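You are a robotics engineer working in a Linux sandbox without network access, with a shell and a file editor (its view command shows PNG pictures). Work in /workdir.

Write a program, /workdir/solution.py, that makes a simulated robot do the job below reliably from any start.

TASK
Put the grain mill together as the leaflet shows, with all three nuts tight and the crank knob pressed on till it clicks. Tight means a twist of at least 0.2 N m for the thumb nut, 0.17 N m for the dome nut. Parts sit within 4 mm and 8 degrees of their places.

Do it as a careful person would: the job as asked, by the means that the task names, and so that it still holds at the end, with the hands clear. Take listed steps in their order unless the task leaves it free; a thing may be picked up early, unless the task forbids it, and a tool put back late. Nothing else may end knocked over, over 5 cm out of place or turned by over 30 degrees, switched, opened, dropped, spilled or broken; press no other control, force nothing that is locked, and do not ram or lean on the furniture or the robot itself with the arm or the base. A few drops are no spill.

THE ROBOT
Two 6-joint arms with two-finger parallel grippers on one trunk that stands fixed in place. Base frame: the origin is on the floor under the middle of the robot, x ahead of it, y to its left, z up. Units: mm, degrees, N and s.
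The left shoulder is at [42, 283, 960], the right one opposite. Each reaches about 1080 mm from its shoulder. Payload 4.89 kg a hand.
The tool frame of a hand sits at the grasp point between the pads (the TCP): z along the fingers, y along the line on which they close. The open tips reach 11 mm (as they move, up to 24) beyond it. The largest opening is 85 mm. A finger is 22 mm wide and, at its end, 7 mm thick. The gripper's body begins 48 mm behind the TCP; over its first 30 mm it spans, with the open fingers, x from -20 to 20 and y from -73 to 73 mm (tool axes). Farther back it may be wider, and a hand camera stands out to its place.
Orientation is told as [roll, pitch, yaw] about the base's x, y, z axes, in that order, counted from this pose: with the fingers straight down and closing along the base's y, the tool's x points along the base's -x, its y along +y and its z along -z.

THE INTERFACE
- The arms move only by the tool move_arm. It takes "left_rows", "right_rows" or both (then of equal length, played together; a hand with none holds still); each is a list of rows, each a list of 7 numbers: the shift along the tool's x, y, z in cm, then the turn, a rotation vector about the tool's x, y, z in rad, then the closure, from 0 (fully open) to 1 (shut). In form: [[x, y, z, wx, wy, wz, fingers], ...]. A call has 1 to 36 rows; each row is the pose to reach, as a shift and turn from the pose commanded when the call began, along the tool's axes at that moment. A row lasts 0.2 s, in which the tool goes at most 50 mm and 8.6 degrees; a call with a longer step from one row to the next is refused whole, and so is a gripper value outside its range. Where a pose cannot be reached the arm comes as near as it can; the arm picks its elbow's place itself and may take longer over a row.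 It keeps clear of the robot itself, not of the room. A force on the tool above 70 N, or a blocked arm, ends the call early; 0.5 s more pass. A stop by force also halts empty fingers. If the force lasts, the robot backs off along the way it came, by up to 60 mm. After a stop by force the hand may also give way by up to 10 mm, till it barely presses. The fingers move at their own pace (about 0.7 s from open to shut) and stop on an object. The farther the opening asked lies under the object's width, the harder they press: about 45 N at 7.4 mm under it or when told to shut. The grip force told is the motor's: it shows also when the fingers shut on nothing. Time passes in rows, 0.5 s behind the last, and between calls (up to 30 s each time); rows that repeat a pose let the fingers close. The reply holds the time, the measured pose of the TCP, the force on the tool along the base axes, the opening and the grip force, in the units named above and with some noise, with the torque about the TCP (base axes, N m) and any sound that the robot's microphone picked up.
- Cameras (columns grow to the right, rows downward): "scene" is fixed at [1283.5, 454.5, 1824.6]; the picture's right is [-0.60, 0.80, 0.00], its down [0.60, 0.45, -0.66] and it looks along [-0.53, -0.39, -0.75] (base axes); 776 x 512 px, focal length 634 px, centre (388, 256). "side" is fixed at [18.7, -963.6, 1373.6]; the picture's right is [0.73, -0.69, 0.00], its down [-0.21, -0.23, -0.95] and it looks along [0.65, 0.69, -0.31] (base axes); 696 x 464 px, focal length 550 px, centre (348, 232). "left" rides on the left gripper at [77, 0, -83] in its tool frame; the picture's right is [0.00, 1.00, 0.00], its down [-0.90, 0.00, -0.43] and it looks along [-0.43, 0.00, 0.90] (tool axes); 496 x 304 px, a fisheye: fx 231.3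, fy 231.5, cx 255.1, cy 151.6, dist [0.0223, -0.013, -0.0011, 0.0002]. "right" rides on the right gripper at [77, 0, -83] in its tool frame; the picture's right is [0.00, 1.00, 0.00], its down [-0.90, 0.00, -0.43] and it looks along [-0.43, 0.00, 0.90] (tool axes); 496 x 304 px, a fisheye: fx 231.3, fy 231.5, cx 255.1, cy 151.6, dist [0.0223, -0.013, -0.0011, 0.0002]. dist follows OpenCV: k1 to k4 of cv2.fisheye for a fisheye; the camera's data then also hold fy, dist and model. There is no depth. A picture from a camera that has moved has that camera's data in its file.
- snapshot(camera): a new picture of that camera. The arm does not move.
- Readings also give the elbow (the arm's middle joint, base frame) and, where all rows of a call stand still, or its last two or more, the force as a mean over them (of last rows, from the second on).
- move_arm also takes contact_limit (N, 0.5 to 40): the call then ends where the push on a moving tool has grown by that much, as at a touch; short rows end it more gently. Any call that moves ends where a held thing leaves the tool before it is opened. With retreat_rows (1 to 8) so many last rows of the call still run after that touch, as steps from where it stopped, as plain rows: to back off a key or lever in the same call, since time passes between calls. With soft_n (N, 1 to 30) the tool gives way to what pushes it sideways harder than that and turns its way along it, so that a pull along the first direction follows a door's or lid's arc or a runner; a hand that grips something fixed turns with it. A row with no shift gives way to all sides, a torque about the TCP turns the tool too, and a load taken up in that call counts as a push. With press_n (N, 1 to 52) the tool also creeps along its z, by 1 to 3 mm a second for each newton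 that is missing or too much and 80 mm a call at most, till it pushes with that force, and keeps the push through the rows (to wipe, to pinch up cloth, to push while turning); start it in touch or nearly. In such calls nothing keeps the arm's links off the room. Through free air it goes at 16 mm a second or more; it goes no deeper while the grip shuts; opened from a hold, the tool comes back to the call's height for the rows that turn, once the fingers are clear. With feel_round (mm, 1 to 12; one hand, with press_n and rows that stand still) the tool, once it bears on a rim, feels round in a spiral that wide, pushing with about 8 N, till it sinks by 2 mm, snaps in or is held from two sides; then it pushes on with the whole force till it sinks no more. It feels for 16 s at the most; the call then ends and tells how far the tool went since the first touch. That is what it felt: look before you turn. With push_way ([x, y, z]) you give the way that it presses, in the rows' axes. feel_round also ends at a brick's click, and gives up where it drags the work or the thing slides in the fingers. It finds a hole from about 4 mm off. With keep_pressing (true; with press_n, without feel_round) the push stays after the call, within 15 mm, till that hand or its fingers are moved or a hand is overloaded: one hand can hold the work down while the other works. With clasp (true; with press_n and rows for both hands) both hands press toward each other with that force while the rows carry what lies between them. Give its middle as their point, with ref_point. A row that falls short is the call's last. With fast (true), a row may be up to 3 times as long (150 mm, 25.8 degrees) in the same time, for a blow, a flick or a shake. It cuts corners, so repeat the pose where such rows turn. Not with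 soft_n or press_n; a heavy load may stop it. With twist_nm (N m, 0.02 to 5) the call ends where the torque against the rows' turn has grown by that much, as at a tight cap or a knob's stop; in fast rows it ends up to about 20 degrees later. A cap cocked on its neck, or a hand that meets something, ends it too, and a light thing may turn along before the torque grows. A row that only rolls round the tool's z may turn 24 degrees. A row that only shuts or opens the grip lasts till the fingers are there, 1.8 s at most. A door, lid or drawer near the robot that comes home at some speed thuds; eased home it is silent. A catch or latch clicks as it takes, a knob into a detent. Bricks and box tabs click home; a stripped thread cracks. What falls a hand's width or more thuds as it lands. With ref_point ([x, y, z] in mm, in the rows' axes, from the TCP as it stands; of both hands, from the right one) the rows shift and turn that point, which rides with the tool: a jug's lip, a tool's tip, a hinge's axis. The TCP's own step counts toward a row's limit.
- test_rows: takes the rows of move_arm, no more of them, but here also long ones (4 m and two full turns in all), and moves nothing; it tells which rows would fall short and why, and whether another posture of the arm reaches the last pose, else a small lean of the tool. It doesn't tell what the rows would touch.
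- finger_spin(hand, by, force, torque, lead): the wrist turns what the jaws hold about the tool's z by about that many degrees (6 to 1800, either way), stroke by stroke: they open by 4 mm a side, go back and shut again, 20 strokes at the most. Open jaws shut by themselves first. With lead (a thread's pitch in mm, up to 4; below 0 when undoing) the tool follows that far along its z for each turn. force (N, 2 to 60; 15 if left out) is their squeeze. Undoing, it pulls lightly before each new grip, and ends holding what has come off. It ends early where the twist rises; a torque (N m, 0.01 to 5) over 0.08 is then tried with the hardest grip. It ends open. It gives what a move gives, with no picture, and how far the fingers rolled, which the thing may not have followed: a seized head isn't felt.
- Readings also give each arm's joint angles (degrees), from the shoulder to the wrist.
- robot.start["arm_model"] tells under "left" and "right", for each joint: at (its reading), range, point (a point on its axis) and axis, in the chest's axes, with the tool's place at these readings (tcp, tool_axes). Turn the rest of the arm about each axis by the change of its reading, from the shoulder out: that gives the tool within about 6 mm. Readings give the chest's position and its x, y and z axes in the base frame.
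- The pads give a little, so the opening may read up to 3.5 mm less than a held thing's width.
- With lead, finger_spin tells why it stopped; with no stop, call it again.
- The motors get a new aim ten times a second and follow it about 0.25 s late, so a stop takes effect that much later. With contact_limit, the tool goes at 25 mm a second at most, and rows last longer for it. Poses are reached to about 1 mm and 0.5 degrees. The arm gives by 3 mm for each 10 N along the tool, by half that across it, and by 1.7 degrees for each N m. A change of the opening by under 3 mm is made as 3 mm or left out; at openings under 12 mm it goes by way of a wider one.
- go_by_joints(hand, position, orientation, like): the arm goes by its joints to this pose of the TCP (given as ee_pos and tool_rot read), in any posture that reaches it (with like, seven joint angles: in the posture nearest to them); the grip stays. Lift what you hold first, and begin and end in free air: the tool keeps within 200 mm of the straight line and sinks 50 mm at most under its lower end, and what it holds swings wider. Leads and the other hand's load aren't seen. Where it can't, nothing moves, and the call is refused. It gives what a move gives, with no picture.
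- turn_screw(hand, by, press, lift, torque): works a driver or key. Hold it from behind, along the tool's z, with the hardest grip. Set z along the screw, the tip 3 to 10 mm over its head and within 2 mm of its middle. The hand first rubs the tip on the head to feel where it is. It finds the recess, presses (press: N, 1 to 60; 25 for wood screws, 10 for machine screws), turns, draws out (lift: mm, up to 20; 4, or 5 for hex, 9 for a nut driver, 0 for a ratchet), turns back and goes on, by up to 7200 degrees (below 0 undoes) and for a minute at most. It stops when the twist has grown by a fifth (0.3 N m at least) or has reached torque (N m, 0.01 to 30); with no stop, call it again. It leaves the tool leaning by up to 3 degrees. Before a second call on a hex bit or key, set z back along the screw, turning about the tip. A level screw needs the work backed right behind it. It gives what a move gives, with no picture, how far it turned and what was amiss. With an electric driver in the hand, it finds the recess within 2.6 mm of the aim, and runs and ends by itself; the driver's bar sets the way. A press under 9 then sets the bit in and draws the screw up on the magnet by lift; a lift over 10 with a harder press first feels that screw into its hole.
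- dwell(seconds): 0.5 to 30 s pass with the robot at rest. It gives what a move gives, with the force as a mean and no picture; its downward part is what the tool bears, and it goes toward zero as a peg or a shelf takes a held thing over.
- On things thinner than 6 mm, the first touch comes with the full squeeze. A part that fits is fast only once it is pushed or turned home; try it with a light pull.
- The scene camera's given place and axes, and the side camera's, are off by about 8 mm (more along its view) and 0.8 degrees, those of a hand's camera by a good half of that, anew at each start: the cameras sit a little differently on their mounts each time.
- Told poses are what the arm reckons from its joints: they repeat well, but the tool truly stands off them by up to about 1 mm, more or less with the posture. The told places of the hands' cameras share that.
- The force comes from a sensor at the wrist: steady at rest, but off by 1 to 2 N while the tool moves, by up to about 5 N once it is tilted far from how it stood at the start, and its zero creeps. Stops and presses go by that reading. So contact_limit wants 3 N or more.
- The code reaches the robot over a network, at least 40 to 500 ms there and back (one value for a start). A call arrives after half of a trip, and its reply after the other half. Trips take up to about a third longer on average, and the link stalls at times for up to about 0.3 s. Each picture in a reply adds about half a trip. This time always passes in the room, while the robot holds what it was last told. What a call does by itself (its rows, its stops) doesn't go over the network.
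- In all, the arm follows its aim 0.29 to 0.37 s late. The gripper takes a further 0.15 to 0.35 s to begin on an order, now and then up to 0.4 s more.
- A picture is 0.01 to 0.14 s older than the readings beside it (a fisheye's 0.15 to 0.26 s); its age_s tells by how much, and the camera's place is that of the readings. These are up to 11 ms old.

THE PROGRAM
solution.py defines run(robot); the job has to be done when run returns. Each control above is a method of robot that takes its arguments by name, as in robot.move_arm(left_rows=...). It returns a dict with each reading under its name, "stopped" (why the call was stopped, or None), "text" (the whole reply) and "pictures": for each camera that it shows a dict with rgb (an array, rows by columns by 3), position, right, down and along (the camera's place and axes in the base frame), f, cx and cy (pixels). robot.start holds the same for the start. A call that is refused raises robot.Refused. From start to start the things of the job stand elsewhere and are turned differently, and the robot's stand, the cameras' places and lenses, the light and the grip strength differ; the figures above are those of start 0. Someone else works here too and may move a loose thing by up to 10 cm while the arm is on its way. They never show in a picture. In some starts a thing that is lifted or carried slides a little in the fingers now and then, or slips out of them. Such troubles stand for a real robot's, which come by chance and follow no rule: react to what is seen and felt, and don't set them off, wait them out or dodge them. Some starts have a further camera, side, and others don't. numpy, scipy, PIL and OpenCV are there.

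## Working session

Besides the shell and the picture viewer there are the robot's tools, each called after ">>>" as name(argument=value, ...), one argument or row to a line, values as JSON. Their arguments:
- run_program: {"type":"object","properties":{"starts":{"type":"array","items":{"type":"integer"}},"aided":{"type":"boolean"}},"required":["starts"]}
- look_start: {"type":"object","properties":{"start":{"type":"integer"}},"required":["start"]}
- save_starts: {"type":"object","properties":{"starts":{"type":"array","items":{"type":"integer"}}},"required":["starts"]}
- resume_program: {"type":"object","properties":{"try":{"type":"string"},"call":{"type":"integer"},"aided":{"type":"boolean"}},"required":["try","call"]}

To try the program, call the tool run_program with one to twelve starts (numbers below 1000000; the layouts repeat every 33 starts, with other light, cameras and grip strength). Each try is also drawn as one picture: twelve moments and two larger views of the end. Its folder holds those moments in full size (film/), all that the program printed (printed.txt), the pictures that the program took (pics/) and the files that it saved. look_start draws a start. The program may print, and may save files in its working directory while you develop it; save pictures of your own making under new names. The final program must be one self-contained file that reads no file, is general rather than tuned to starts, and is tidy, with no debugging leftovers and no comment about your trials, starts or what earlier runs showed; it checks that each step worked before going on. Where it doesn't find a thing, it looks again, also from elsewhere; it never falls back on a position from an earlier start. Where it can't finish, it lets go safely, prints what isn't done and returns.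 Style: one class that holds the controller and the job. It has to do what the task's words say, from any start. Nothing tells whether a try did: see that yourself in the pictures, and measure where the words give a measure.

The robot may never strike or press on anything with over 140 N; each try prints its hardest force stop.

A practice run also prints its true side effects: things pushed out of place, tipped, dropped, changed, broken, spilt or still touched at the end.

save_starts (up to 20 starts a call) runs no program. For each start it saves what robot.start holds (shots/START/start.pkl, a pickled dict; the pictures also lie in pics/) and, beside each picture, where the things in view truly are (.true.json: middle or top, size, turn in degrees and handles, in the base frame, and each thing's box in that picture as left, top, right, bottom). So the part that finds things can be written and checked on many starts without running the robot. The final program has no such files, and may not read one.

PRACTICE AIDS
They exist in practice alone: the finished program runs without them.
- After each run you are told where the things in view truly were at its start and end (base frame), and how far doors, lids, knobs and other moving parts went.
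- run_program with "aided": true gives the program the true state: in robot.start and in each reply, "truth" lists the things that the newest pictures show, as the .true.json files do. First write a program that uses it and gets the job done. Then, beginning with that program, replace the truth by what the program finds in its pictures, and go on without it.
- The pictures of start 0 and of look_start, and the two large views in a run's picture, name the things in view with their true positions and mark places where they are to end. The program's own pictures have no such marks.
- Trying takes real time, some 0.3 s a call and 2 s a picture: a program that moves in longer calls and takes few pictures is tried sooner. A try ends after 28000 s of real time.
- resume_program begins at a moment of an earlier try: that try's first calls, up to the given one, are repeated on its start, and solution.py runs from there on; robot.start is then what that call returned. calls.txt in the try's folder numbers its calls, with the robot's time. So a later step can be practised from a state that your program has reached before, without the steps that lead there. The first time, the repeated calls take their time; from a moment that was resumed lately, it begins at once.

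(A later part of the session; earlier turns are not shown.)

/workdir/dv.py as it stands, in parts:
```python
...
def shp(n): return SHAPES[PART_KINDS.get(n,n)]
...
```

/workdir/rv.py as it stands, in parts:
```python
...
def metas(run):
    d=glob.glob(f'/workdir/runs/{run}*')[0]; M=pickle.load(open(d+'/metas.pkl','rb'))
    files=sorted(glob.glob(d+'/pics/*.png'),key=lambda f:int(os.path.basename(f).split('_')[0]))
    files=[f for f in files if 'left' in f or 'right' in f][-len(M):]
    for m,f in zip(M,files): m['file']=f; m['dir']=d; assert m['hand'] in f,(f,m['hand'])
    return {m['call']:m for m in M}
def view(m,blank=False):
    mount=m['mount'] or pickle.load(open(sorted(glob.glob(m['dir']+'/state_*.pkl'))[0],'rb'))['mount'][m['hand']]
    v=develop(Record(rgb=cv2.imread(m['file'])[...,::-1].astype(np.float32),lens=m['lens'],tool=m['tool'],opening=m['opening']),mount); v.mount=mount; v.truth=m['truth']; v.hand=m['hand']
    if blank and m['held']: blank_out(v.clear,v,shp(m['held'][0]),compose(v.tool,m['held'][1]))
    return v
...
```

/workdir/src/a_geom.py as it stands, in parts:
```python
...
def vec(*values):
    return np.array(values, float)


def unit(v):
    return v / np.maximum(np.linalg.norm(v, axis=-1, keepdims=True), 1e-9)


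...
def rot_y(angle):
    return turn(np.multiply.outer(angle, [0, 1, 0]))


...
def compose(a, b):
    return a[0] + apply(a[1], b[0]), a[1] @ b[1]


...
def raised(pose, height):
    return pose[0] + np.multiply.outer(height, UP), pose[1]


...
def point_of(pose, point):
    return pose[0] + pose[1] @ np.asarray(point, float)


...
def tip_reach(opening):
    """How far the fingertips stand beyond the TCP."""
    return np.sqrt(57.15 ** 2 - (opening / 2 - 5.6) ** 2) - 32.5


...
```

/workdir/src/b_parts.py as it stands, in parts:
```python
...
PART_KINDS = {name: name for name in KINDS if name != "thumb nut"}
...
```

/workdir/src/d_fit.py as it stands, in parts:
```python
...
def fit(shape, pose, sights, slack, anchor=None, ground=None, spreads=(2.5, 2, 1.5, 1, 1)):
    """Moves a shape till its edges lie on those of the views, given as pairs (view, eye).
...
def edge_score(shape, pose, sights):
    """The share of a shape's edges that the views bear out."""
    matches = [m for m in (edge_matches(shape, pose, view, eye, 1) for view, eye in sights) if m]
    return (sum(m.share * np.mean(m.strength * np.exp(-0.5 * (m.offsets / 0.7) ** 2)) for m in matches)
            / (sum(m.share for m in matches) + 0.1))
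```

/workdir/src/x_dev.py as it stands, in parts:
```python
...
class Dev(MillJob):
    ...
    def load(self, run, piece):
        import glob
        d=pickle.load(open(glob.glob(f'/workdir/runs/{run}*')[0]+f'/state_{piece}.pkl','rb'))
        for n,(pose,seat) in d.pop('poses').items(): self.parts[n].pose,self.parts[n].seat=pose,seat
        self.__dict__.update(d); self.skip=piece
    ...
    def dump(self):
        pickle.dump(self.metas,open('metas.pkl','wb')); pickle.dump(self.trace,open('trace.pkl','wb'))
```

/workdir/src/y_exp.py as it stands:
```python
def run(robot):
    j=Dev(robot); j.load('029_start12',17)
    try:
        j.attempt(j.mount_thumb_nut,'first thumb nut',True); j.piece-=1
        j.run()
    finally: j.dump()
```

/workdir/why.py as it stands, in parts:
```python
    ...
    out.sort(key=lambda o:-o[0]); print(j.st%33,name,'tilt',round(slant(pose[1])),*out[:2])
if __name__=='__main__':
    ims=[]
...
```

```bash
cd /workdir && export OMP_NUM_THREADS=1 && cat > gt.py <<'E'
from rv import *
import time
def cases():
    for run in ['027_start20','027_start25','027_start5','027_start9','029_start12','029_start20','029_start29','029_start7','032']+sys.argv[1:]:
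        M=metas(run); ref=None; n=0
        for k,m in M.items():
            if not m['held']: ref=None; continue
            name,pose=m['held']
            if ref is None: ref,n=pose,0
            n+=1
            ts=[t for nn,t in m['truth'].items() if PART_KINDS.get(nn)==PART_KINDS[name]]
            if not ts or n>2: continue
            c=point_of(compose(m['tool'],ref),shp(name).centre); t=min(ts,key=lambda t:np.linalg.norm(vec(*t['centre'])-c))
            yield run,k,m,name,ref,t
TIGHT=(0.1,0.1,0.12,0.4,0.4,0.4)
def hyps(name,ref,v,width):
    shape,sights,sag=shp(name),[(v,v.mount)],unit(-v.tool[1][2]*[1,0,1]); out=[]
    for slide,swing in product((0,2,4,6,8.5,11,14),(0,-7,7,-14,14,-22,22)):
        start=compose((vec(0,0,tip_reach(width)-11)+slide*sag,rot_y(swing)),raised(ref,11-tip_reach(width)))
        pose=fit(shape,start,sights,TIGHT); out.append((edge_score(shape,pose,sights),slide,swing,pose))
    return out
if __name__=='__main__':
    R=[]
    for run,k,m,name,ref,t in cases():
        v=view(m); sag=unit(-v.tool[1][2]*[1,0,1]); row=[run,k,name,t]
        for s in (0,5):
            H=hyps(name,(ref[0]-s*sag,ref[1]),v,m['opening']); row.append([(a,b,c,point_of(compose(v.tool,p),shp(name).centre)-t['centre']) for a,b,c,p in H])
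        R.append(row)
    pickle.dump(R,open('gt.pkl','wb'))
E
time python gt.py && python - <<'E'
import pickle,numpy as np
R=pickle.load(open('/workdir/gt.pkl','rb')); print(len(R))
for run,k,name,t,A,B in R:
    a=max(A[1:],key=lambda h:h[0]*(1-h[1]/100-abs(h[2])/150)); b=max(B[1:],key=lambda h:h[0]*(1-h[1]/100-abs(h[2])/150))
    if a[0]>1.12*A[0][0] or b[0]<1.5*B[0][0] or abs(b[1]-5)>1.5 or abs(b[2])>7 or A[0][0]<.3:
        print(run[2:],k,name[:8],f'base {A[0][0]:.2f} e{np.linalg.norm(A[0][3]):.1f} best {a[0]:.2f} {a[1]},{a[2]} e{np.linalg.norm(a[3]):.1f} | slid5: base {B[0][0]:.2f} best {b[0]:.2f} {b[1]},{b[2]} e{np.linalg.norm(b[3]):.1f}')
E
```

```text
134
7_start20 89 spring base 0.43 e0.4 best 0.40 2,0 e2.4 | slid5: base 0.38 best 0.43 2,0 e2.5
7_start20 91 spring base 0.41 e1.0 best 0.38 2,0 e2.9 | slid5: base 0.38 best 0.42 4,0 e0.3
7_start25 61 spring base 0.45 e2.0 best 0.40 2,0 e4.0 | slid5: base 0.39 best 0.41 2,0 e0.9
7_start25 63 spring base 0.45 e1.7 best 0.40 2,0 e3.7 | slid5: base 0.41 best 0.40 2,0 e1.2
7_start25 103 spindle base 0.41 e1.0 best 0.44 2,-7 e7.2 | slid5: base 0.43 best 0.43 4,0 e1.1
7_start25 105 spindle base 0.47 e1.2 best 0.52 6,0 e5.6 | slid5: base 0.47 best 0.50 4,0 e1.9
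7_start25 124 feed con base 0.49 e1.5 best 0.44 2,0 e3.0 | slid5: base 0.55 best 0.55 2,0 e2.5
7_start25 126 feed con base 0.49 e1.2 best 0.46 2,0 e3.2 | slid5: base 0.55 best 0.56 2,0 e1.9
7_start25 145 casing base 0.24 e3.3 best 0.38 2,0 e3.4 | slid5: base 0.20 best 0.38 8.5,0 e4.2
7_start25 147 casing base 0.22 e3.6 best 0.36 2,0 e3.9 | slid5: base 0.17 best 0.37 8.5,0 e4.6
7_start25 210 first th base 0.45 e2.1 best 0.55 0,-7 e1.8 | slid5: base 0.37 best 0.54 4,-7 e1.4
7_start25 212 first th base 0.38 e2.6 best 0.46 0,-7 e2.0 | slid5: base 0.37 best 0.45 4,-7 e2.1
7_start5 75 spring base 0.44 e0.4 best 0.45 2,0 e1.7 | slid5: base 0.40 best 0.47 4,0 e1.4
7_start5 77 spring base 0.14 e0.2 best 0.15 2,0 e2.2 | slid5: base 0.09 best 0.16 8.5,-7 e3.7
7_start5 115 spindle base 0.49 e1.6 best 0.50 6,0 e5.9 | slid5: base 0.46 best 0.50 2,0 e3.4
7_start5 117 spindle base 0.45 e1.4 best 0.49 6,0 e5.6 | slid5: base 0.47 best 0.47 4,0 e2.1
7_start5 136 feed con base 0.48 e0.9 best 0.44 2,0 e1.5 | slid5: base 0.53 best 0.51 2,0 e3.7
7_start5 138 feed con base 0.50 e0.5 best 0.47 2,0 e1.7 | slid5: base 0.52 best 0.51 2,0 e3.4
7_start5 168 casing base 0.21 e7.4 best 0.30 6,7 e4.0 | slid5: base 0.17 best 0.29 8.5,0 e6.8
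7_start5 170 casing base 0.17 e7.2 best 0.27 4,0 e6.4 | slid5: base 0.16 best 0.30 11,7 e4.2
7_start9 75 spring base 0.52 e1.0 best 0.49 2,0 e2.9 | slid5: base 0.47 best 0.48 2,0 e2.1
7_start9 77 spring base 0.51 e1.9 best 0.49 2,0 e3.8 | slid5: base 0.48 best 0.51 2,0 e1.8
7_start9 115 spindle base 0.50 e1.8 best 0.47 4,0 e3.6 | slid5: base 0.51 best 0.52 4,0 e2.3
7_start9 117 spindle base 0.52 e2.1 best 0.49 6,0 e5.5 | slid5: base 0.47 best 0.52 2,0 e4.3
7_start9 136 feed con base 0.49 e0.9 best 0.50 2,-7 e2.8 | slid5: base 0.59 best 0.59 2,0 e2.7
7_start9 138 feed con base 0.51 e0.4 best 0.50 2,0 e1.8 | slid5: base 0.58 best 0.56 2,0 e3.2
7_start9 170 feed con base 0.56 e1.1 best 0.51 2,0 e3.0 | slid5: base 0.63 best 0.61 2,0 e2.0
7_start9 172 feed con base 0.57 e1.0 best 0.54 2,0 e2.9 | slid5: base 0.60 best 0.57 2,0 e2.2
9_start12 73 bed ston base 0.51 e0.8 best 0.57 2,0 e1.9 | slid5: base 0.27 best 0.58 6,0 e1.3
9_start12 91 spring base 0.46 e0.8 best 0.48 2,-7 e3.0 | slid5: base 0.40 best 0.50 6,-7 e1.9
9_start12 93 spring base 0.48 e0.9 best 0.48 0,7 e1.6 | slid5: base 0.42 best 0.46 2,0 e1.9
9_start12 131 spindle base 0.45 e1.9 best 0.46 0,-7 e6.6 | slid5: base 0.42 best 0.47 2,0 e4.7
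9_start12 133 spindle base 0.48 e1.7 best 0.43 2,0 e1.0 | slid5: base 0.45 best 0.48 6,0 e1.1
9_start12 151 feed con base 0.59 e1.1 best 0.54 2,0 e2.9 | slid5: base 0.54 best 0.60 4,0 e0.8
9_start12 153 feed con base 0.60 e1.9 best 0.57 2,0 e3.5 | slid5: base 0.57 best 0.61 4,0 e1.5
9_start12 172 casing base 0.21 e5.3 best 0.31 6,0 e4.5 | slid5: base 0.17 best 0.31 11,0 e4.5
9_start12 174 casing base 0.18 e5.9 best 0.31 6,0 e4.9 | slid5: base 0.14 best 0.31 11,0 e4.9
9_start12 193 hopper base 0.16 e8.1 best 0.26 8.5,0 e4.2 | slid5: base 0.16 best 0.27 14,0 e4.4
9_start12 195 hopper base 0.15 e8.1 best 0.27 8.5,0 e4.3 | slid5: base 0.13 best 0.28 14,0 e4.5
9_start12 443 dome nut base 0.34 e0.8 best 0.40 0,-7 e0.7 | slid5: base 0.26 best 0.49 4,0 e1.2
9_start12 445 dome nut base 0.26 e0.5 best 0.37 11,0 e11.5 | slid5: base 0.20 best 0.42 4,0 e1.0
9_start20 69 bed ston base 0.52 e0.2 best 0.63 2,0 e1.6 | slid5: base 0.29 best 0.63 6,0 e0.9
9_start20 87 spring base 0.44 e0.9 best 0.46 2,0 e1.1 | slid5: base 0.37 best 0.41 6,0 e0.3
9_start20 89 spring base 0.44 e1.9 best 0.46 2,0 e0.2 | slid5: base 0.38 best 0.41 6,0 e1.2
9_start20 109 runner s base 0.46 e1.0 best 0.40 2,0 e2.6 | slid5: base 0.36 best 0.46 6,0 e1.8
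9_start20 127 spindle base 0.41 e0.4 best 0.42 4,0 e4.0 | slid5: base 0.40 best 0.43 0,-7 e8.0
9_start20 129 spindle base 0.54 e1.0 best 0.55 4,0 e3.3 | slid5: base 0.52 best 0.54 4,0 e1.9
9_start20 147 feed con base 0.50 e1.1 best 0.44 2,0 e1.5 | slid5: base 0.56 best 0.55 2,0 e3.8
9_start20 149 feed con base 0.52 e0.9 best 0.48 2,0 e1.4 | slid5: base 0.55 best 0.54 2,0 e3.7
9_start20 168 casing base 0.56 e0.7 best 0.54 2,0 e1.2 | slid5: base 0.32 best 0.47 4,0 e1.5
9_start20 188 hopper base 0.31 e1.9 best 0.43 2,0 e1.6 | slid5: base 0.19 best 0.41 8.5,0 e2.5
9_start20 190 hopper base 0.29 e2.7 best 0.42 2,0 e1.8 | slid5: base 0.18 best 0.43 8.5,0 e2.3
9_start29 54 bed ston base 0.39 e0.8 best 0.46 2,0 e1.3 | slid5: base 0.18 best 0.48 6,0 e0.8
9_start29 56 bed ston base 0.41 e1.2 best 0.58 2,0 e0.8 | slid5: base 0.21 best 0.54 6,0 e0.7
9_start29 75 spring base 0.43 e0.5 best 0.48 2,0 e1.5 | slid5: base 0.38 best 0.49 8.5,0 e2.9
9_start29 77 spring base 0.34 e1.1 best 0.50 4,-14 e5.1 | slid5: base 0.34 best 0.49 0,-14 e6.6
9_start7 55 bed ston base 0.43 e0.7 best 0.60 2,0 e1.5 | slid5: base 0.23 best 0.59 6,0 e1.1
9_start7 73 spring base 0.49 e1.3 best 0.49 2,0 e1.6 | slid5: base 0.44 best 0.46 4,0 e1.9
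9_start7 75 spring base 0.48 e0.8 best 0.50 2,0 e1.4 | slid5: base 0.42 best 0.47 6,0 e0.8
9_start7 111 spindle base 0.48 e0.9 best 0.53 2,-7 e5.9 | slid5: base 0.48 best 0.55 6,-7 e5.2
9_start7 113 spindle base 0.51 e0.5 best 0.52 4,0 e3.8 | slid5: base 0.48 best 0.51 2,0 e3.2
9_start7 131 feed con base 0.50 e1.1 best 0.46 2,0 e1.8 | slid5: base 0.54 best 0.53 2,0 e3.6
9_start7 133 feed con base 0.53 e1.0 best 0.48 2,0 e2.0 | slid5: base 0.52 best 0.56 2,0 e3.4
9_start7 168 casing base 0.27 e6.3 best 0.35 8.5,0 e3.5 | slid5: base 0.20 best 0.33 11,0 e2.2
9_start7 170 casing base 0.22 e6.0 best 0.40 8.5,0 e3.9 | slid5: base 0.16 best 0.36 14,0 e4.3
9_start7 360 bushing base 0.30 e1.9 best 0.37 0,-7 e2.5 | slid5: base 0.17 best 0.36 6,0 e2.5
9_start7 362 bushing base 0.29 e1.0 best 0.40 0,-7 e2.0 | slid5: base 0.15 best 0.38 6,0 e1.8
9_start7 459 dome nut base 0.21 e2.9 best 0.28 0,-22 e4.8 | slid5: base 0.19 best 0.32 2,-22 e3.3
9_start7 461 dome nut base 0.22 e3.2 best 0.35 0,-22 e4.8 | slid5: base 0.21 best 0.35 2,-22 e2.7
real	2m22.797s
user	2m20.190s
sys	0m0.213s
```

```bash
cd /workdir && wc -l src/*.py && cat mk.sh && cat src/b_parts.py
```

```text
   237 src/a_geom.py
   156 src/b_parts.py
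   145 src/c_see.py
   203 src/c_shape.py
    80 src/d_fit.py
   276 src/d_search.py
   320 src/e_motion.py
   303 src/f_look.py
   268 src/g_handle.py
   299 src/h_job.py
   102 src/x_dev.py
    24 src/y_data.py
     6 src/y_exp.py
     4 src/y_full.py
    20 src/y_servo.py
  2443 total
#!/bin/bash
cd /workdir/src && cat a_geom.py b_parts.py $(ls c_*.py d_*.py 2>/dev/null) e_motion.py $(ls f_*.py g_*.py h_*.py 2>/dev/null) x_dev.py ${1:-y_full.py} > ../solution.py && cd .. && python3 -c "import solution"


# ---------------------------------------------------------------- the parts
# A part's frame has its origin under its middle, z up as it sits in the mill.

def side_grips(width, floors, leans, rim=-9, walls=(0,), shift=0.0, along=(0,), yaws=(0,), cost=0):
    """Grips across a part, or on its wall, with the pads' lowest corner at one of the floors.

    What stands round the seat reaches up to rim, so from a lower grip the part has to drop home.
    A shift toward the hand keeps the pads off the ground where the part lies on its side."""
    grips = []
    for (rank, floor), lean, wall, x, yaw in product(enumerate(floors), leans, walls, along, yaws):
        matrix = rot_z(yaw) @ rot_y(lean) @ DOWN
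        focus = rot_z(yaw) @ vec(shift * np.sign(lean), wall, floor + 11 * (abs(matrix[2, 0]) + abs(matrix[2, 2])))
        grips.append(Record(pose=(focus + rot_z(yaws[0])[:, 0] * x - matrix[:, 2] * (tip_reach(width) - 11), matrix), width=width,
                            drop=max(rim + 1.5 - floor, 0), cost=cost + abs(lean) / 15 + 2 * rank + shift / 2))
    return grips


def lying_grips(width, length):
    """More grips on a round part that lies on its side: on its two ends, or across it from its foot."""
    matrices = [np.column_stack([(0, side, 0), (0, 0, side), (1, 0, 0)]) for side in (1.0, -1.0)]
    ends = [Record(pose=(vec(width / 4 - tip_reach(length), 0, length / 2), matrix), width=length, drop=0, cost=3)
            for matrix in matrices]
    return ends + side_grips(width, [max(length - 27, length / 2 - 15)], (110, 125, -110, -125), shift=width / 5, cost=-5)


def round_kind(radius, height, width, grips, hollow=0, play=14, reversible=False):
    size = min(radius / 2, 6)
    rings = [circle(radius - size, z, int(radius / size * 3)) for z in (size, height - size)]
    balls = np.column_stack([np.vstack(rings), np.full(2 * len(rings[0]), size * 1.2)])
    spins = np.arange(0.0, 360, 15)
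    return Record(width=width, play=play, grips=grips, spins=spins, fits=spins, balls=balls, height=height,
                  spare_grips=lying_grips(width, height) if radius < 20 else [],
                  solids=[box((0, 0, 0), (0, 0, height), radius, hollow)], round=True, reversible=reversible)


def box(low, high, radius=0, hollow=0):
    low, high = vec(*low), vec(*high)
    return Record(centre=(low + high) / 2, half=(high - low) / 2, radius=radius, hollow=hollow)


def boxy_kind(solids, width, grips, spins, play=14, fits=None, spare_grips=()):
    balls = []
    for solid in solids:
        axes = [np.linspace(-half, half, int(half / 10) + 2) if half else [0] for half in solid.half]
        points = np.stack(np.meshgrid(*axes), -1).reshape(-1, 3)
        balls += [(*(solid.centre + point), solid.radius + 1) for point in points]
    return Record(width=width, play=play, grips=grips, spins=vec(*spins), fits=vec(*fits or spins), balls=np.array(balls),
                  spare_grips=spare_grips, solids=solids, round=False, reversible=False,
                  height=max(solid.centre[2] + solid.half[2] for solid in solids))


def part_blocks(kind, pose):
    blocks = []
    for solid in kind.solids:
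        centre, axis = carried(pose, solid.centre[None])[0], pose[1][:, 2]
        top = centre[2] + abs(pose[1][2]) @ solid.half + solid.radius * np.linalg.norm(axis[:2])
        along = pose[1][:, 0] if solid.half[0] else axis
        yaw = np.degrees(np.arctan2(along[1], along[0]))
        half = abs(rot_z(-yaw) @ pose[1])[:2] @ solid.half
        if solid.radius and abs(axis[2]) < 0.5:
            blocks.append(block(centre, top, half + vec(abs(axis[2]), 1) * solid.radius, yaw))
        else:
            blocks.append(block(centre, top, half, yaw, solid.radius, solid.hollow))
    return blocks


POST = 62.0
PIN = 90.0
SQUARE = (0, 90, 180, 270)
LEANS = (0, -15, 15, -25, 30, 45, 60)
STEEP = (45, -45, 60, 35, 75, 90)
KINDS = {
    "body": boxy_kind([box((-72, -72, 0), (72, 72, 75), 3)] + [box((x, 0, 75), (x, 0, 197), 4) for x in (-POST, POST)],
                      8, [], [0]),
    "bed stone": round_kind(35, 20, 70, side_grips(70, [4, 9], LEANS), play=15),
    "spring": round_kind(12, 20, 23, side_grips(23, [10], LEANS, 20) + side_grips(23, [6], STEEP, 20, shift=5.5),
                         reversible=True),
    "runner stone": round_kind(35, 22, 70, side_grips(70, [4, 9], LEANS), play=15),
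    "spindle": boxy_kind([box((0, 0, 0), (0, 0, 177), 5.5)], 10, side_grips(10, [128], (0, -30, 30, -45, 45, 60)),
                         SQUARE, play=24),
    "feed cone": round_kind(15, 22, 30, side_grips(30, [2], (-20, -25, -30, 30, 45, 60)) + side_grips(30, [1], STEEP, shift=3)),
    "casing": round_kind(50, 50, 10, side_grips(10, [41], (-45, -30, 30, 45, 60), 42, (-45, 45)), 40, play=14),
    "hopper": round_kind(54, 57, 5, side_grips(5, [47], (-45, -30, -20, 20, 30, 45), walls=(-53, 53)), 50, play=12),
    "bridge": boxy_kind([box((-62, 0, 0), (62, 0, 10), 13)], 26,
                        side_grips(26, [1.5], (0, -15, 15), along=(-31, 31), yaws=(0, 180))
                        + side_grips(26, [-2, 1], (-45, -30, 30, 45), along=(-15, 0, 15), yaws=(0, 180)), (0, 180)),
    "thumb nut": round_kind(13, 15, 25.5, side_grips(25.5, [3, 0], LEANS) + side_grips(25.5, [0], STEEP, shift=4.5)),
    "bushing": round_kind(12, 19, 23, side_grips(23, [9], LEANS, 9) + side_grips(23, [4.5], STEEP, 9, shift=5.5)),
    "collar": round_kind(10, 20, 19.5, side_grips(19.5, [4, 9], LEANS) + side_grips(19.5, [2], STEEP, shift=7),
                         reversible=True),
    "crank": boxy_kind([box((0, 0, 0), (PIN, 0, 8), 11), box((PIN, 0, 8), (PIN, 0, 30), 4)], 22,
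                       side_grips(22, [-1.5, 1], (0, -15, 15, -30, 30, -45, 45), along=(30, 45), yaws=(0, 180))
                       + side_grips(22, [0], (0, -30, 30), along=(23, 62), yaws=(0, 180), cost=4), (0,), fits=SQUARE,
                       spare_grips=side_grips(8, [11], (0, -25, 25), along=(PIN,), yaws=SQUARE)),
    "dome nut": round_kind(12, 21, 23.5, side_grips(23.5, [3, 0], LEANS) + side_grips(23.5, [-1], STEEP, shift=5.5)),
    "knob": round_kind(15, 47, 30, side_grips(30, [23], LEANS) + side_grips(30, [20], STEEP, shift=3)),
    "tray": boxy_kind([box((-48, -46.5, 0), (48, 76.5, 40)), box((-56, -56.5, 0), (56, -46.5, 46)),
                       box((0, -69, 0), (0, -60, 31), 8)], 5,
                      side_grips(5, [11], (0, -15, 15, -30, 30), walls=(-45.6, 45.6), along=(-12,), yaws=(90, -90)),
                      (0,), play=20),
}
PART_KINDS = {name: name for name in KINDS if name != "thumb nut"}
PART_KINDS.update({"first thumb nut": "thumb nut", "second thumb nut": "thumb nut"})

# What else stands there: its place from the small board's middle, and the room that it takes up.
FIXTURES = {
    "small board": Record(place=vec(0, 0, 0), solids=[
        box((-88, -103, 0), (88, 103, 8), 12), box((-25, -38, 0), (-25, -38, 20), 4),
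        box((-43, 27, 0), (-39, 102, 18), 3), box((32, 27, 0), (36, 102, 18), 3)]),
    "long board": Record(place=vec(10, 570, 0), solids=[
        box((-88, -218, 0), (88, 218, 8), 12), box((45, -70, 0), (75, -40, 38))]),
    "scale": Record(place=vec(140, 5, 0), solids=[
        box((13, -69, 0), (200, 69, 21), 15), box((24, -53, 0), (24, -53, 30), 12),
        box((6, 415, 0), (260, 900, 48)), box((35, 260, 0), (260, 900, 150))]),
    "sponge": Record(place=vec(180, 185, 0), solids=[box((-48, -33, 0), (48, 33, 34))]),
    "leaflet": Record(place=vec(12, -121, 0), solids=[
        box((back - 4, -432, 0), (200, 5, 1.54 * back + 16)) for back in range(0, 170, 10)]),
}


def step(name, on, seat, gates, mouth=None, around=40, keyed=False, rise=None):
    """A step of the leaflet: the part goes to a seat on another, through narrow places at these heights over it.

    It comes in from rise over the seat, which is measured by what shows around its mouth.
    A keyed part has a square at its last narrow place."""
    return Record(name=name, on=on, seat=placed(*seat), gates=vec(*gates), around=around, keyed=keyed,
                  mouth=vec(*mouth or (0, 0, KINDS[on].height)), rise=rise or max(gates) + 8)


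STEPS = {each.name: each for each in [
    step("bed stone", "body", (0, 0, 75), (8,), (0, 0, 75), 110),
    step("spring", "bed stone", (0, 0, 0), (20,)),
    step("runner stone", "body", (0, 0, 95), (8,), (0, 0, 75), 110),
    step("spindle", "runner stone", (0, 0, -37), (59, 18), keyed=True),
    step("feed cone", "spindle", (0, 0, 59), (118, 104, 96)),
    step("casing", "body", (0, 0, 75), (42,), (0, 0, 75), 110, rise=170),
    step("hopper", "casing", (0, 0, 43), (18, 7), around=55, rise=127),
    step("bridge", "body", (0, 0, 175), (60, 22), around=75),
    step("first thumb nut", "body", (POST, 0, 192.5), (4.5,), (POST, 0, 197)),
    step("second thumb nut", "body", (-POST, 0, 192.5), (4.5,), (-POST, 0, 197)),
    step("bushing", "spindle", (0, 0, 118), (59, 45, 37, 9)),
    step("collar", "spindle", (0, 0, 137), (40, 26, 18)),
    step("crank", "spindle", (0, 0, 157), (20, 6), keyed=True),
    step("dome nut", "spindle", (0, 0, 171.3), (5.7,)),
    step("knob", "crank", (PIN, 0, 10), (20,), (PIN, 0, 30)),
    step("tray", "body", (0, -84, 11.4), (0,), (0, -75, 40), 90),
]}

# A nut's pitch, its height when down, the twist that it needs and the one that it gets, a shift that its thread
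# does not give way to, and the opening and height at which fingertips bear on its top.
THUMB_THREAD = Record(pitch=1.25, home=185, tight=0.2, twist=0.27, shake=2.5, opening=11, bearing=15)
THREADS = {"first thumb nut": THUMB_THREAD, "second thumb nut": THUMB_THREAD,
           "dome nut": Record(pitch=1.0, home=223, tight=0.17, twist=0.22, shake=4, opening=0, bearing=21)}
TRAY_HOME = placed(0, -28.5, 10)
```

```bash
cd /workdir && cat src/f_look.py
```

```text
    # ------------------------------------------------------------ looking

    def snapshot(self, hand):
        picture = self.robot.snapshot(camera=hand)["pictures"][hand]
        return new_view(picture, compose(told_eye(picture), inverse(self.told_mount[hand])), self.opening(hand))

    def look(self, hand):
        """Takes a view; what the hand holds is measured in it and then left out of it."""
        view, hold = develop(self.snapshot(hand), self.mount[hand]), self.held[hand]
        self.idle_force[hand] = self.force(hand)[2]
        if hold:
            self.gauge(hold, view, self.mount[hand])
            blank_out(view.clear, view, hold.part.shape, compose(view.tool, hold.pose))
        return view

    def gauge(self, hold, view, mount):
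        """Measures how a part lies in the fingers: as it was gripped, unless it has clearly slid down or swung.

        One view tells little about distance, so the fits stay close to what they start from."""
        shape, sights, sag = hold.part.shape, [(view, mount)], unit(-view.tool[1][2] * [1, 0, 1])
        fits = []
        for slide, swing in product((0, 2.5, 5, 8, 12), (0, -6, 6, -13, 13, -22, 22)):
            start = compose((vec(0, 0, tip_reach(hold.width) - 11) + slide * sag, rot_y(swing)),
                            raised(hold.gripped, 11 - tip_reach(hold.width)))
            pose = fit(shape, start, sights, (0.3, 0.1, 0.3, 0.4, 1.2, 0.4) if fits else (0.1, 0.1, 0.12, 0.4, 0.4, 0.4))
            fits.append(Record(pose=pose, score=edge_score(shape, pose, sights), worth=1 - slide / 100 - abs(swing) / 200))
        best = max(fits, key=lambda found: found.score * found.worth)
        if best.score > max(1.3 * fits[0].score, 0.3):
            hold.gripped = best.pose
        else:
            best = fits[0]
        hold.pose, hold.score = best.pose, best.score

    def view_pose(self, hand, target, distance, earlier=(), without=(), toward=None):
        """A free pose near the present one that shows the target from a side not seen earlier, or from a given one."""
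        spins, leans, extra = [a.ravel() for a in np.meshgrid(np.arange(-180, 180, 15), (0, -20, 20, -35), (0, 40, 90, 150))]
        matrices = rot_z(spins) @ rot_y(leans) @ DOWN
        sights = matrices @ SIGHT
        eyes = target - (distance + extra[:, None]) * sights
        poses = eyes - matrices @ EYE[0], matrices
        centres, radii = hand_balls(hand, poses, self.tool_balls(hand))
        reach = np.minimum(reach_margin(hand, poses), reach_margin(hand, raised(poses, 30)))
        free = (reach > 5) & (lift_needed(self.blocks(), centres, radii + 16) <= 0)
        line = target - sights[:, None] * np.arange(30, 200, 8)[:, None]
        screened = (gaps(self.blocks(without), line, 6) < 0).sum(1) > 1
        rolls = arm_posture(hand, poses).roll - self.wrist(hand)
        cost = extra / 20 + abs(leans) / 15 + abs(rolls) / 45 + 8 * screened + np.maximum(40 - reach, 0) / 20
        for view in earlier:
            cost += np.maximum(35 - angle_between(sights, target - view.eye[0]), 0) / 4
        if toward is not None:
            cost += angle_between(sights, toward) / 2
        for k in np.argsort(cost + 1000 * ~free)[:40]:
            if free[k] and self.route(hand, (poses[0][k], matrices[k])):
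                return poses[0][k], matrices[k]
        return None

    def inspect(self, hand, targets, distance, earlier=(), **options):
        """Takes a view of each target, every one from another side."""
        views = []
        self.park(OTHER[hand])
        for target in targets:
            pose = self.view_pose(hand, target, distance, [*earlier, *views][-3:], **options)
            if pose is not None:
                self.travel({hand: pose}, rest=3)
                views.append(self.look(hand))
        return views

    # ------------------------------------------------------------ finding things

    def scene(self, without=()):
        """What a loose thing may rest on, and what may hide it."""
        def blocks_of(names):
            return [each for name in names if name not in without and self.parts[name].pose is not None
                    for each in part_blocks(self.parts[name].kind, self.parts[name].pose)]

        mill = ["body"] + [name for name in ("bed stone", "runner stone") if self.parts[name].seat is not None]
        fixed = [each for name, pose in self.fixtures.items() if "board" in name for each in part_blocks(FIXTURES[name], pose)]
        return Record(ground=np.array([COUNTER_BLOCK] + fixed + blocks_of(mill)),
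                      screens=np.array([COUNTER_BLOCK] + blocks_of(["body", "tray", "casing", "hopper"])))

    def find(self, name, spots, views):
        """The pose of the one thing of this name round the spots."""
        fits = search(LOOKS[name], spots, views, self.scene([name]))
        if not fits or fits[0].score < 0.15:
            raise Trouble(f"the {name} was not found")
        return fits[0].pose

    def identify(self, names, zone, views):
        """Finds loose parts in a zone, the surest first, as each one found makes the rest easier."""
        for least in (0.42, 0.32, 0):
            missing = [self.parts[name] for name in names if self.parts[name].pose is None]
            if not missing:
                return
            scene, fits = self.scene(), {}
            known = np.array([COUNTER_BLOCK] + [each for part in self.parts.values() if part.pose is not None
                                                for each in part_blocks(part.kind, part.pose)])
            for part in missing:
                if id(part.look) not in fits:
                    found = search(part.look, sweep(part.look, zone, views, scene, 5), views, scene)
                    fits[id(part.look)] = [each for each in found if gaps(known, each.centre, 0) > 1]
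            for name, found in assign({part.name: fits[id(part.look)] for part in missing}).items():
                part = self.parts[name]
                if found.score > max(least, part.look.least):
                    part.pose = found.pose
                    account_for(views, part.shape, part.pose)

    def survey(self):
        """Flies both cameras over the work place, which also shows how they sit on the hands."""
        taken = {hand: [] for hand in SIDE}
        for stop in SURVEY:
            goals = {hand: (vec(x, y, SURVEY_HEIGHT), rot_z(yaw) @ DOWN) for hand, (x, y, yaw) in stop.items()}
            if self.mount:
                self.travel(goals, rest=3)
            else:
                self.glide(goals, 42, rest=3)
            for hand in SIDE:
                taken[hand].append(self.snapshot(hand))
        self.mount = self.mount or {hand: calibrate(taken[hand]) for hand in SIDE}
        return [develop(view, self.mount[hand]) for hand in SIDE for view in taken[hand]]

    def take_stock(self):
        """Finds the body, the boards, what stands round them, and the parts."""
        views = self.survey()
        self.body.pose = self.find("body", sweep(LOOKS["body"], WORK_PLACE, views, self.scene(), 3), views)
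        beside = self.body.pose[0][:2] + [[-80, -310], [80, -150]]
        board = self.find("small board", sweep(LOOKS["small board"], beside, views, self.scene(), 3), views)
        for name, fixture in FIXTURES.items():
            self.fixtures[name] = self.find(name, [board[0] + fixture.place + SHAPES[name].centre], views)
        self.parts["spindle"].pose = self.spindle_in_block(views)
        self.sort_out(views)

    def spindle_in_block(self, views):
        board = self.fixtures["long board"]
        return self.find("spindle", [point_of(board, (60, -55, 96))], views)[0], board[1]

    def sort_out(self, views):
        """Finds the parts whose places are not known, on and round the two boards."""
        small, long = self.fixtures["small board"], self.fixtures["long board"]
        self.discount(views)
        self.identify(BIG_PARTS, long[0][:2] + [[-130, -280], [130, 300]], views)
        zone = small[0][:2] + [[-130, -190], [150, 170]]
        self.identify(LONG_PARTS, zone, views)
        if any(self.parts[name].pose is None for name in LONG_PARTS + SMALL_PARTS):
            near = self.inspect("right", carried(small, vec(-60, 10, 18, -60, -70, 18, 80, -70, 18, 80, 10, 18).reshape(4, 3)), 190)
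            self.discount(near)
            self.identify(LONG_PARTS + SMALL_PARTS, zone, views + near)

    def discount(self, views):
        """Leaves what is known out of the search in these views."""
        for name in ("sponge", "leaflet"):
            account_for(views, SHAPES[name], self.fixtures[name])
        for part in self.parts.values():
            if part.pose is not None:
                account_for(views, part.shape, part.pose)

    def hunt(self, part, last, attempt):
        """Looks for a part that is not where it was: round its last place, then everywhere."""
        part.pose = None
        if last is not None and attempt < 2:
            hand, middle = nearer_hand(last), np.append(last[:2], MAT + 15)
            ring = middle + circle(60, 0, 3 + attempt)
            views = self.inspect(hand, ring, 240 + 40 * attempt, part.views)
            self.discount(views)
            self.identify([part.name], middle[:2] + np.array([[-1, -1], [1, 1]]) * (130 + 90 * attempt), views)
            return
        for name in BIG_PARTS + LONG_PARTS + SMALL_PARTS:
            if self.parts[name].seat is None:
                self.parts[name].pose = None
        views = self.survey()
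        self.sort_out(views)
        self.identify([part.name], self.fixtures["small board"][0][:2] + [[-130, -280], [300, 950]], views)

    def confirm(self, part, hand):
        """Measures a loose part from two sides; tells whether it is where it was thought to be."""
        centre = point_of(part.pose, part.shape.centre)
        part.views = self.inspect(hand, [centre] * 2, 125 + 0.8 * part.shape.size, part.views, without=[part.name])
        scene = self.scene([part.name])
        fits = search(part.look, [centre], part.views, scene, part.look.reach + 8)
        if not fits or fits[0].score < part.look.least:
            return False
        kind = PART_KINDS[part.name]
        for rival in [rival for group in LOOKALIKES if kind in group for rival in group if rival != kind]:
            if search(LOOKS[rival], [fits[0].centre], part.views, scene)[0].score > 1.3 * fits[0].score:
                return False
        part.pose = self.keyed(part, fits[0].pose)
        return True

    def keyed(self, part, pose):
        """The spindle's squares are too small to see; they lie as the block holds them."""
        return (pose[0], self.fixtures["long board"][1]) if part.name == "spindle" else pose

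    def locate(self, part, hand=None):
        """Makes sure of a loose part's pose, searching for it where it has gone."""
        last = part.lost_at
        for attempt in range(4):
            if part.pose is not None:
                last = part.pose[0]
                if self.confirm(part, hand if hand and not attempt else nearer_hand(last)):
                    return
            if attempt < 3:
                self.hunt(part, last, attempt)
        raise Trouble(f"the {part.name} was not found")

    # ------------------------------------------------------------ measuring the mill

    def set_mill(self, pose):
        self.body.pose = pose
        for part in self.parts.values():
            if part.seat is not None:
                part.pose = compose(pose, part.seat)

    def in_mill(self, part, pose, focus=None):
        """The shape of a part at a pose, with the rest of the mill round it."""
        return amid(part.shape, [(other.shape, compose(inverse(pose), other.pose)) for other in self.parts.values()
                                 if other is not part and (other is self.body or other.seat is not None)], focus)

    def measure(self, part, views, slack, focus=None, spread=3, start=None):
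        """Fits a part of the mill among the others; gives its pose and how well it shows there."""
        start = start or part.pose
        shape, sights = self.in_mill(part, part.pose if part is self.body else start, focus), sights_of(views)
        pose = fit(shape, start, sights, slack, spreads=(spread, 2.5, 2, 1.5, 1, 1))
        return Record(pose=pose, score=edge_score(shape, pose, sights))

    def measure_mill(self, views, shifts=((0, 0),), reach=18, spin=10):
        """Fits the mill where it was; where that is not borne out, scans for it so far round places shifted so."""
        def best_of(starts):
            return max((self.measure(self.body, views, (4, 4, 0.02, 0.01, 0.01, 3), None, spread, start)
                        for start in starts for spread in (3, 6)), key=lambda found: found.score)

        last = placed(*self.body.pose[0][:2], COUNTER, yaw_of(self.body.pose[1]))
        found = best_of([last])
        if views and found.score < 0.55:
            shape, turns = self.in_mill(self.body, self.body.pose), last[1] @ yaws(5, spin + 1, -spin)
            hits = [hit for shift in shifts
                    for hit in scan(shape, last[0] + (*shift, 0), turns, [COUNTER], sights_of(views), reach)[:3]]
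            other = best_of([pose for _, pose in sorted(hits, key=lambda hit: -hit[0])[:4]])
            found = other if other.score > 1.15 * found.score else found
        self.mill_lost = found.score < 0.3
        if self.mill_lost:
            raise Trouble("the mill is not where it was")
        self.set_mill(found.pose)

    def find_mill_again(self):
        last = self.body.pose[0]
        views = self.inspect(nearer_hand(last), last + circle(60, 75, 3), 330)
        self.measure_mill(views, list(product((-80, 0, 80), repeat=2)), 42, 40)

    def measure_seat(self, step, views):
        """The pose of a step's seat, going by what shows round its mouth."""
        self.measure_mill(views)
        if step.on == "crank":
            self.measure_spin(self.parts["crank"], views, range(-12, 13, 6))
        return compose(self.measure(self.parts[step.on], views, FIRM, (step.mouth, step.around)).pose, step.seat)

    def measure_spin(self, part, views, spins, focus=None):
        """Finds how a part is turned about the spindle, trying these turns from how it was."""
        fits = [self.measure(part, views, (1, 1, 0.5, 0.3, 0.3, 5), focus, 4, compose(part.pose, placed(yaw=spin)))
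                for spin in spins]
        best = max(fits, key=lambda found: found.score * (0.3 + paint_score(part.shape, found.pose, sights_of(views))))
        self.seat(part, placed(*part.seat[0], yaw_of(self.body.pose[1].T @ best.pose[1])))

    def seat(self, part, seat):
        """Counts a part as sitting so in the mill's frame."""
        part.seat, part.pose = seat, compose(self.body.pose, seat)

    def look_at(self, part, count=2, earlier=()):
        """Views of a part of the mill, with the mill measured anew."""
        top = point_of(part.pose, part.shape.centre * [1, 1, 2])
        views = self.inspect(self.nearest_hand(top), [top] * count, 115 + 0.6 * part.shape.size, earlier, without=[part.name])
        self.measure_mill(views)
        return views

    def nearest_hand(self, point):
        return min(SIDE, key=lambda hand: np.linalg.norm(self.aim[hand][0] - point))

    def check_seat(self, part):
        """Makes sure by sight that a part sits in its seat; gives the views."""
        views = []
        for again in (False, True):
            views += self.look_at(part, earlier=views)
            fits = [self.measure(part, views, (2.5, 2.5, 2.5, 4, 4, 3), start=raised(part.pose, lift))
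                    for lift in ((0, 4, 8, 14, 21) if again else (0,))]
            found = max(fits, key=lambda found: found.score)
            shift, matrix = compose(inverse(part.pose), found.pose)
            if found.score > 0.3 and np.linalg.norm(shift * [1, 1, 0.5 if part.name in THREADS else 1]) < 3.2 and slant(matrix) < 7:
                return views
        part.seat, part.views, part.perched = None, [], found.score > 0.3
        part.pose, part.lost_at = found.pose if part.perched else None, part.pose[0]
        raise Trouble(f"the {part.name} is not in its seat")

    def find_front(self):
        """The body looks the same from both sides when seen from above, so its opening is looked into."""
        sides = sorted((compose(self.body.pose, placed(yaw=yaw)) for yaw in (0, 180)), key=lambda pose: -pose[1][:, 1] @ (1, 0.3, 0))
        for pose in sides * 2:
            face = point_of(pose, (0, -75, 45))
            views = self.inspect(nearer_hand(face - 100 * pose[1][:, 1]), [face], 230, toward=pose[1][:, 1] - UP)
            ratio = views and angle_between(-pose[1][:, 1], views[0].eye[0] - face) < 58 and darkness(views[0], pose)
            if ratio:
                self.set_mill(pose if ratio < 0.52 else compose(pose, placed(yaw=180)))
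                self.measure_mill(views)
                return
        raise Trouble("the body's opening was not seen")
```

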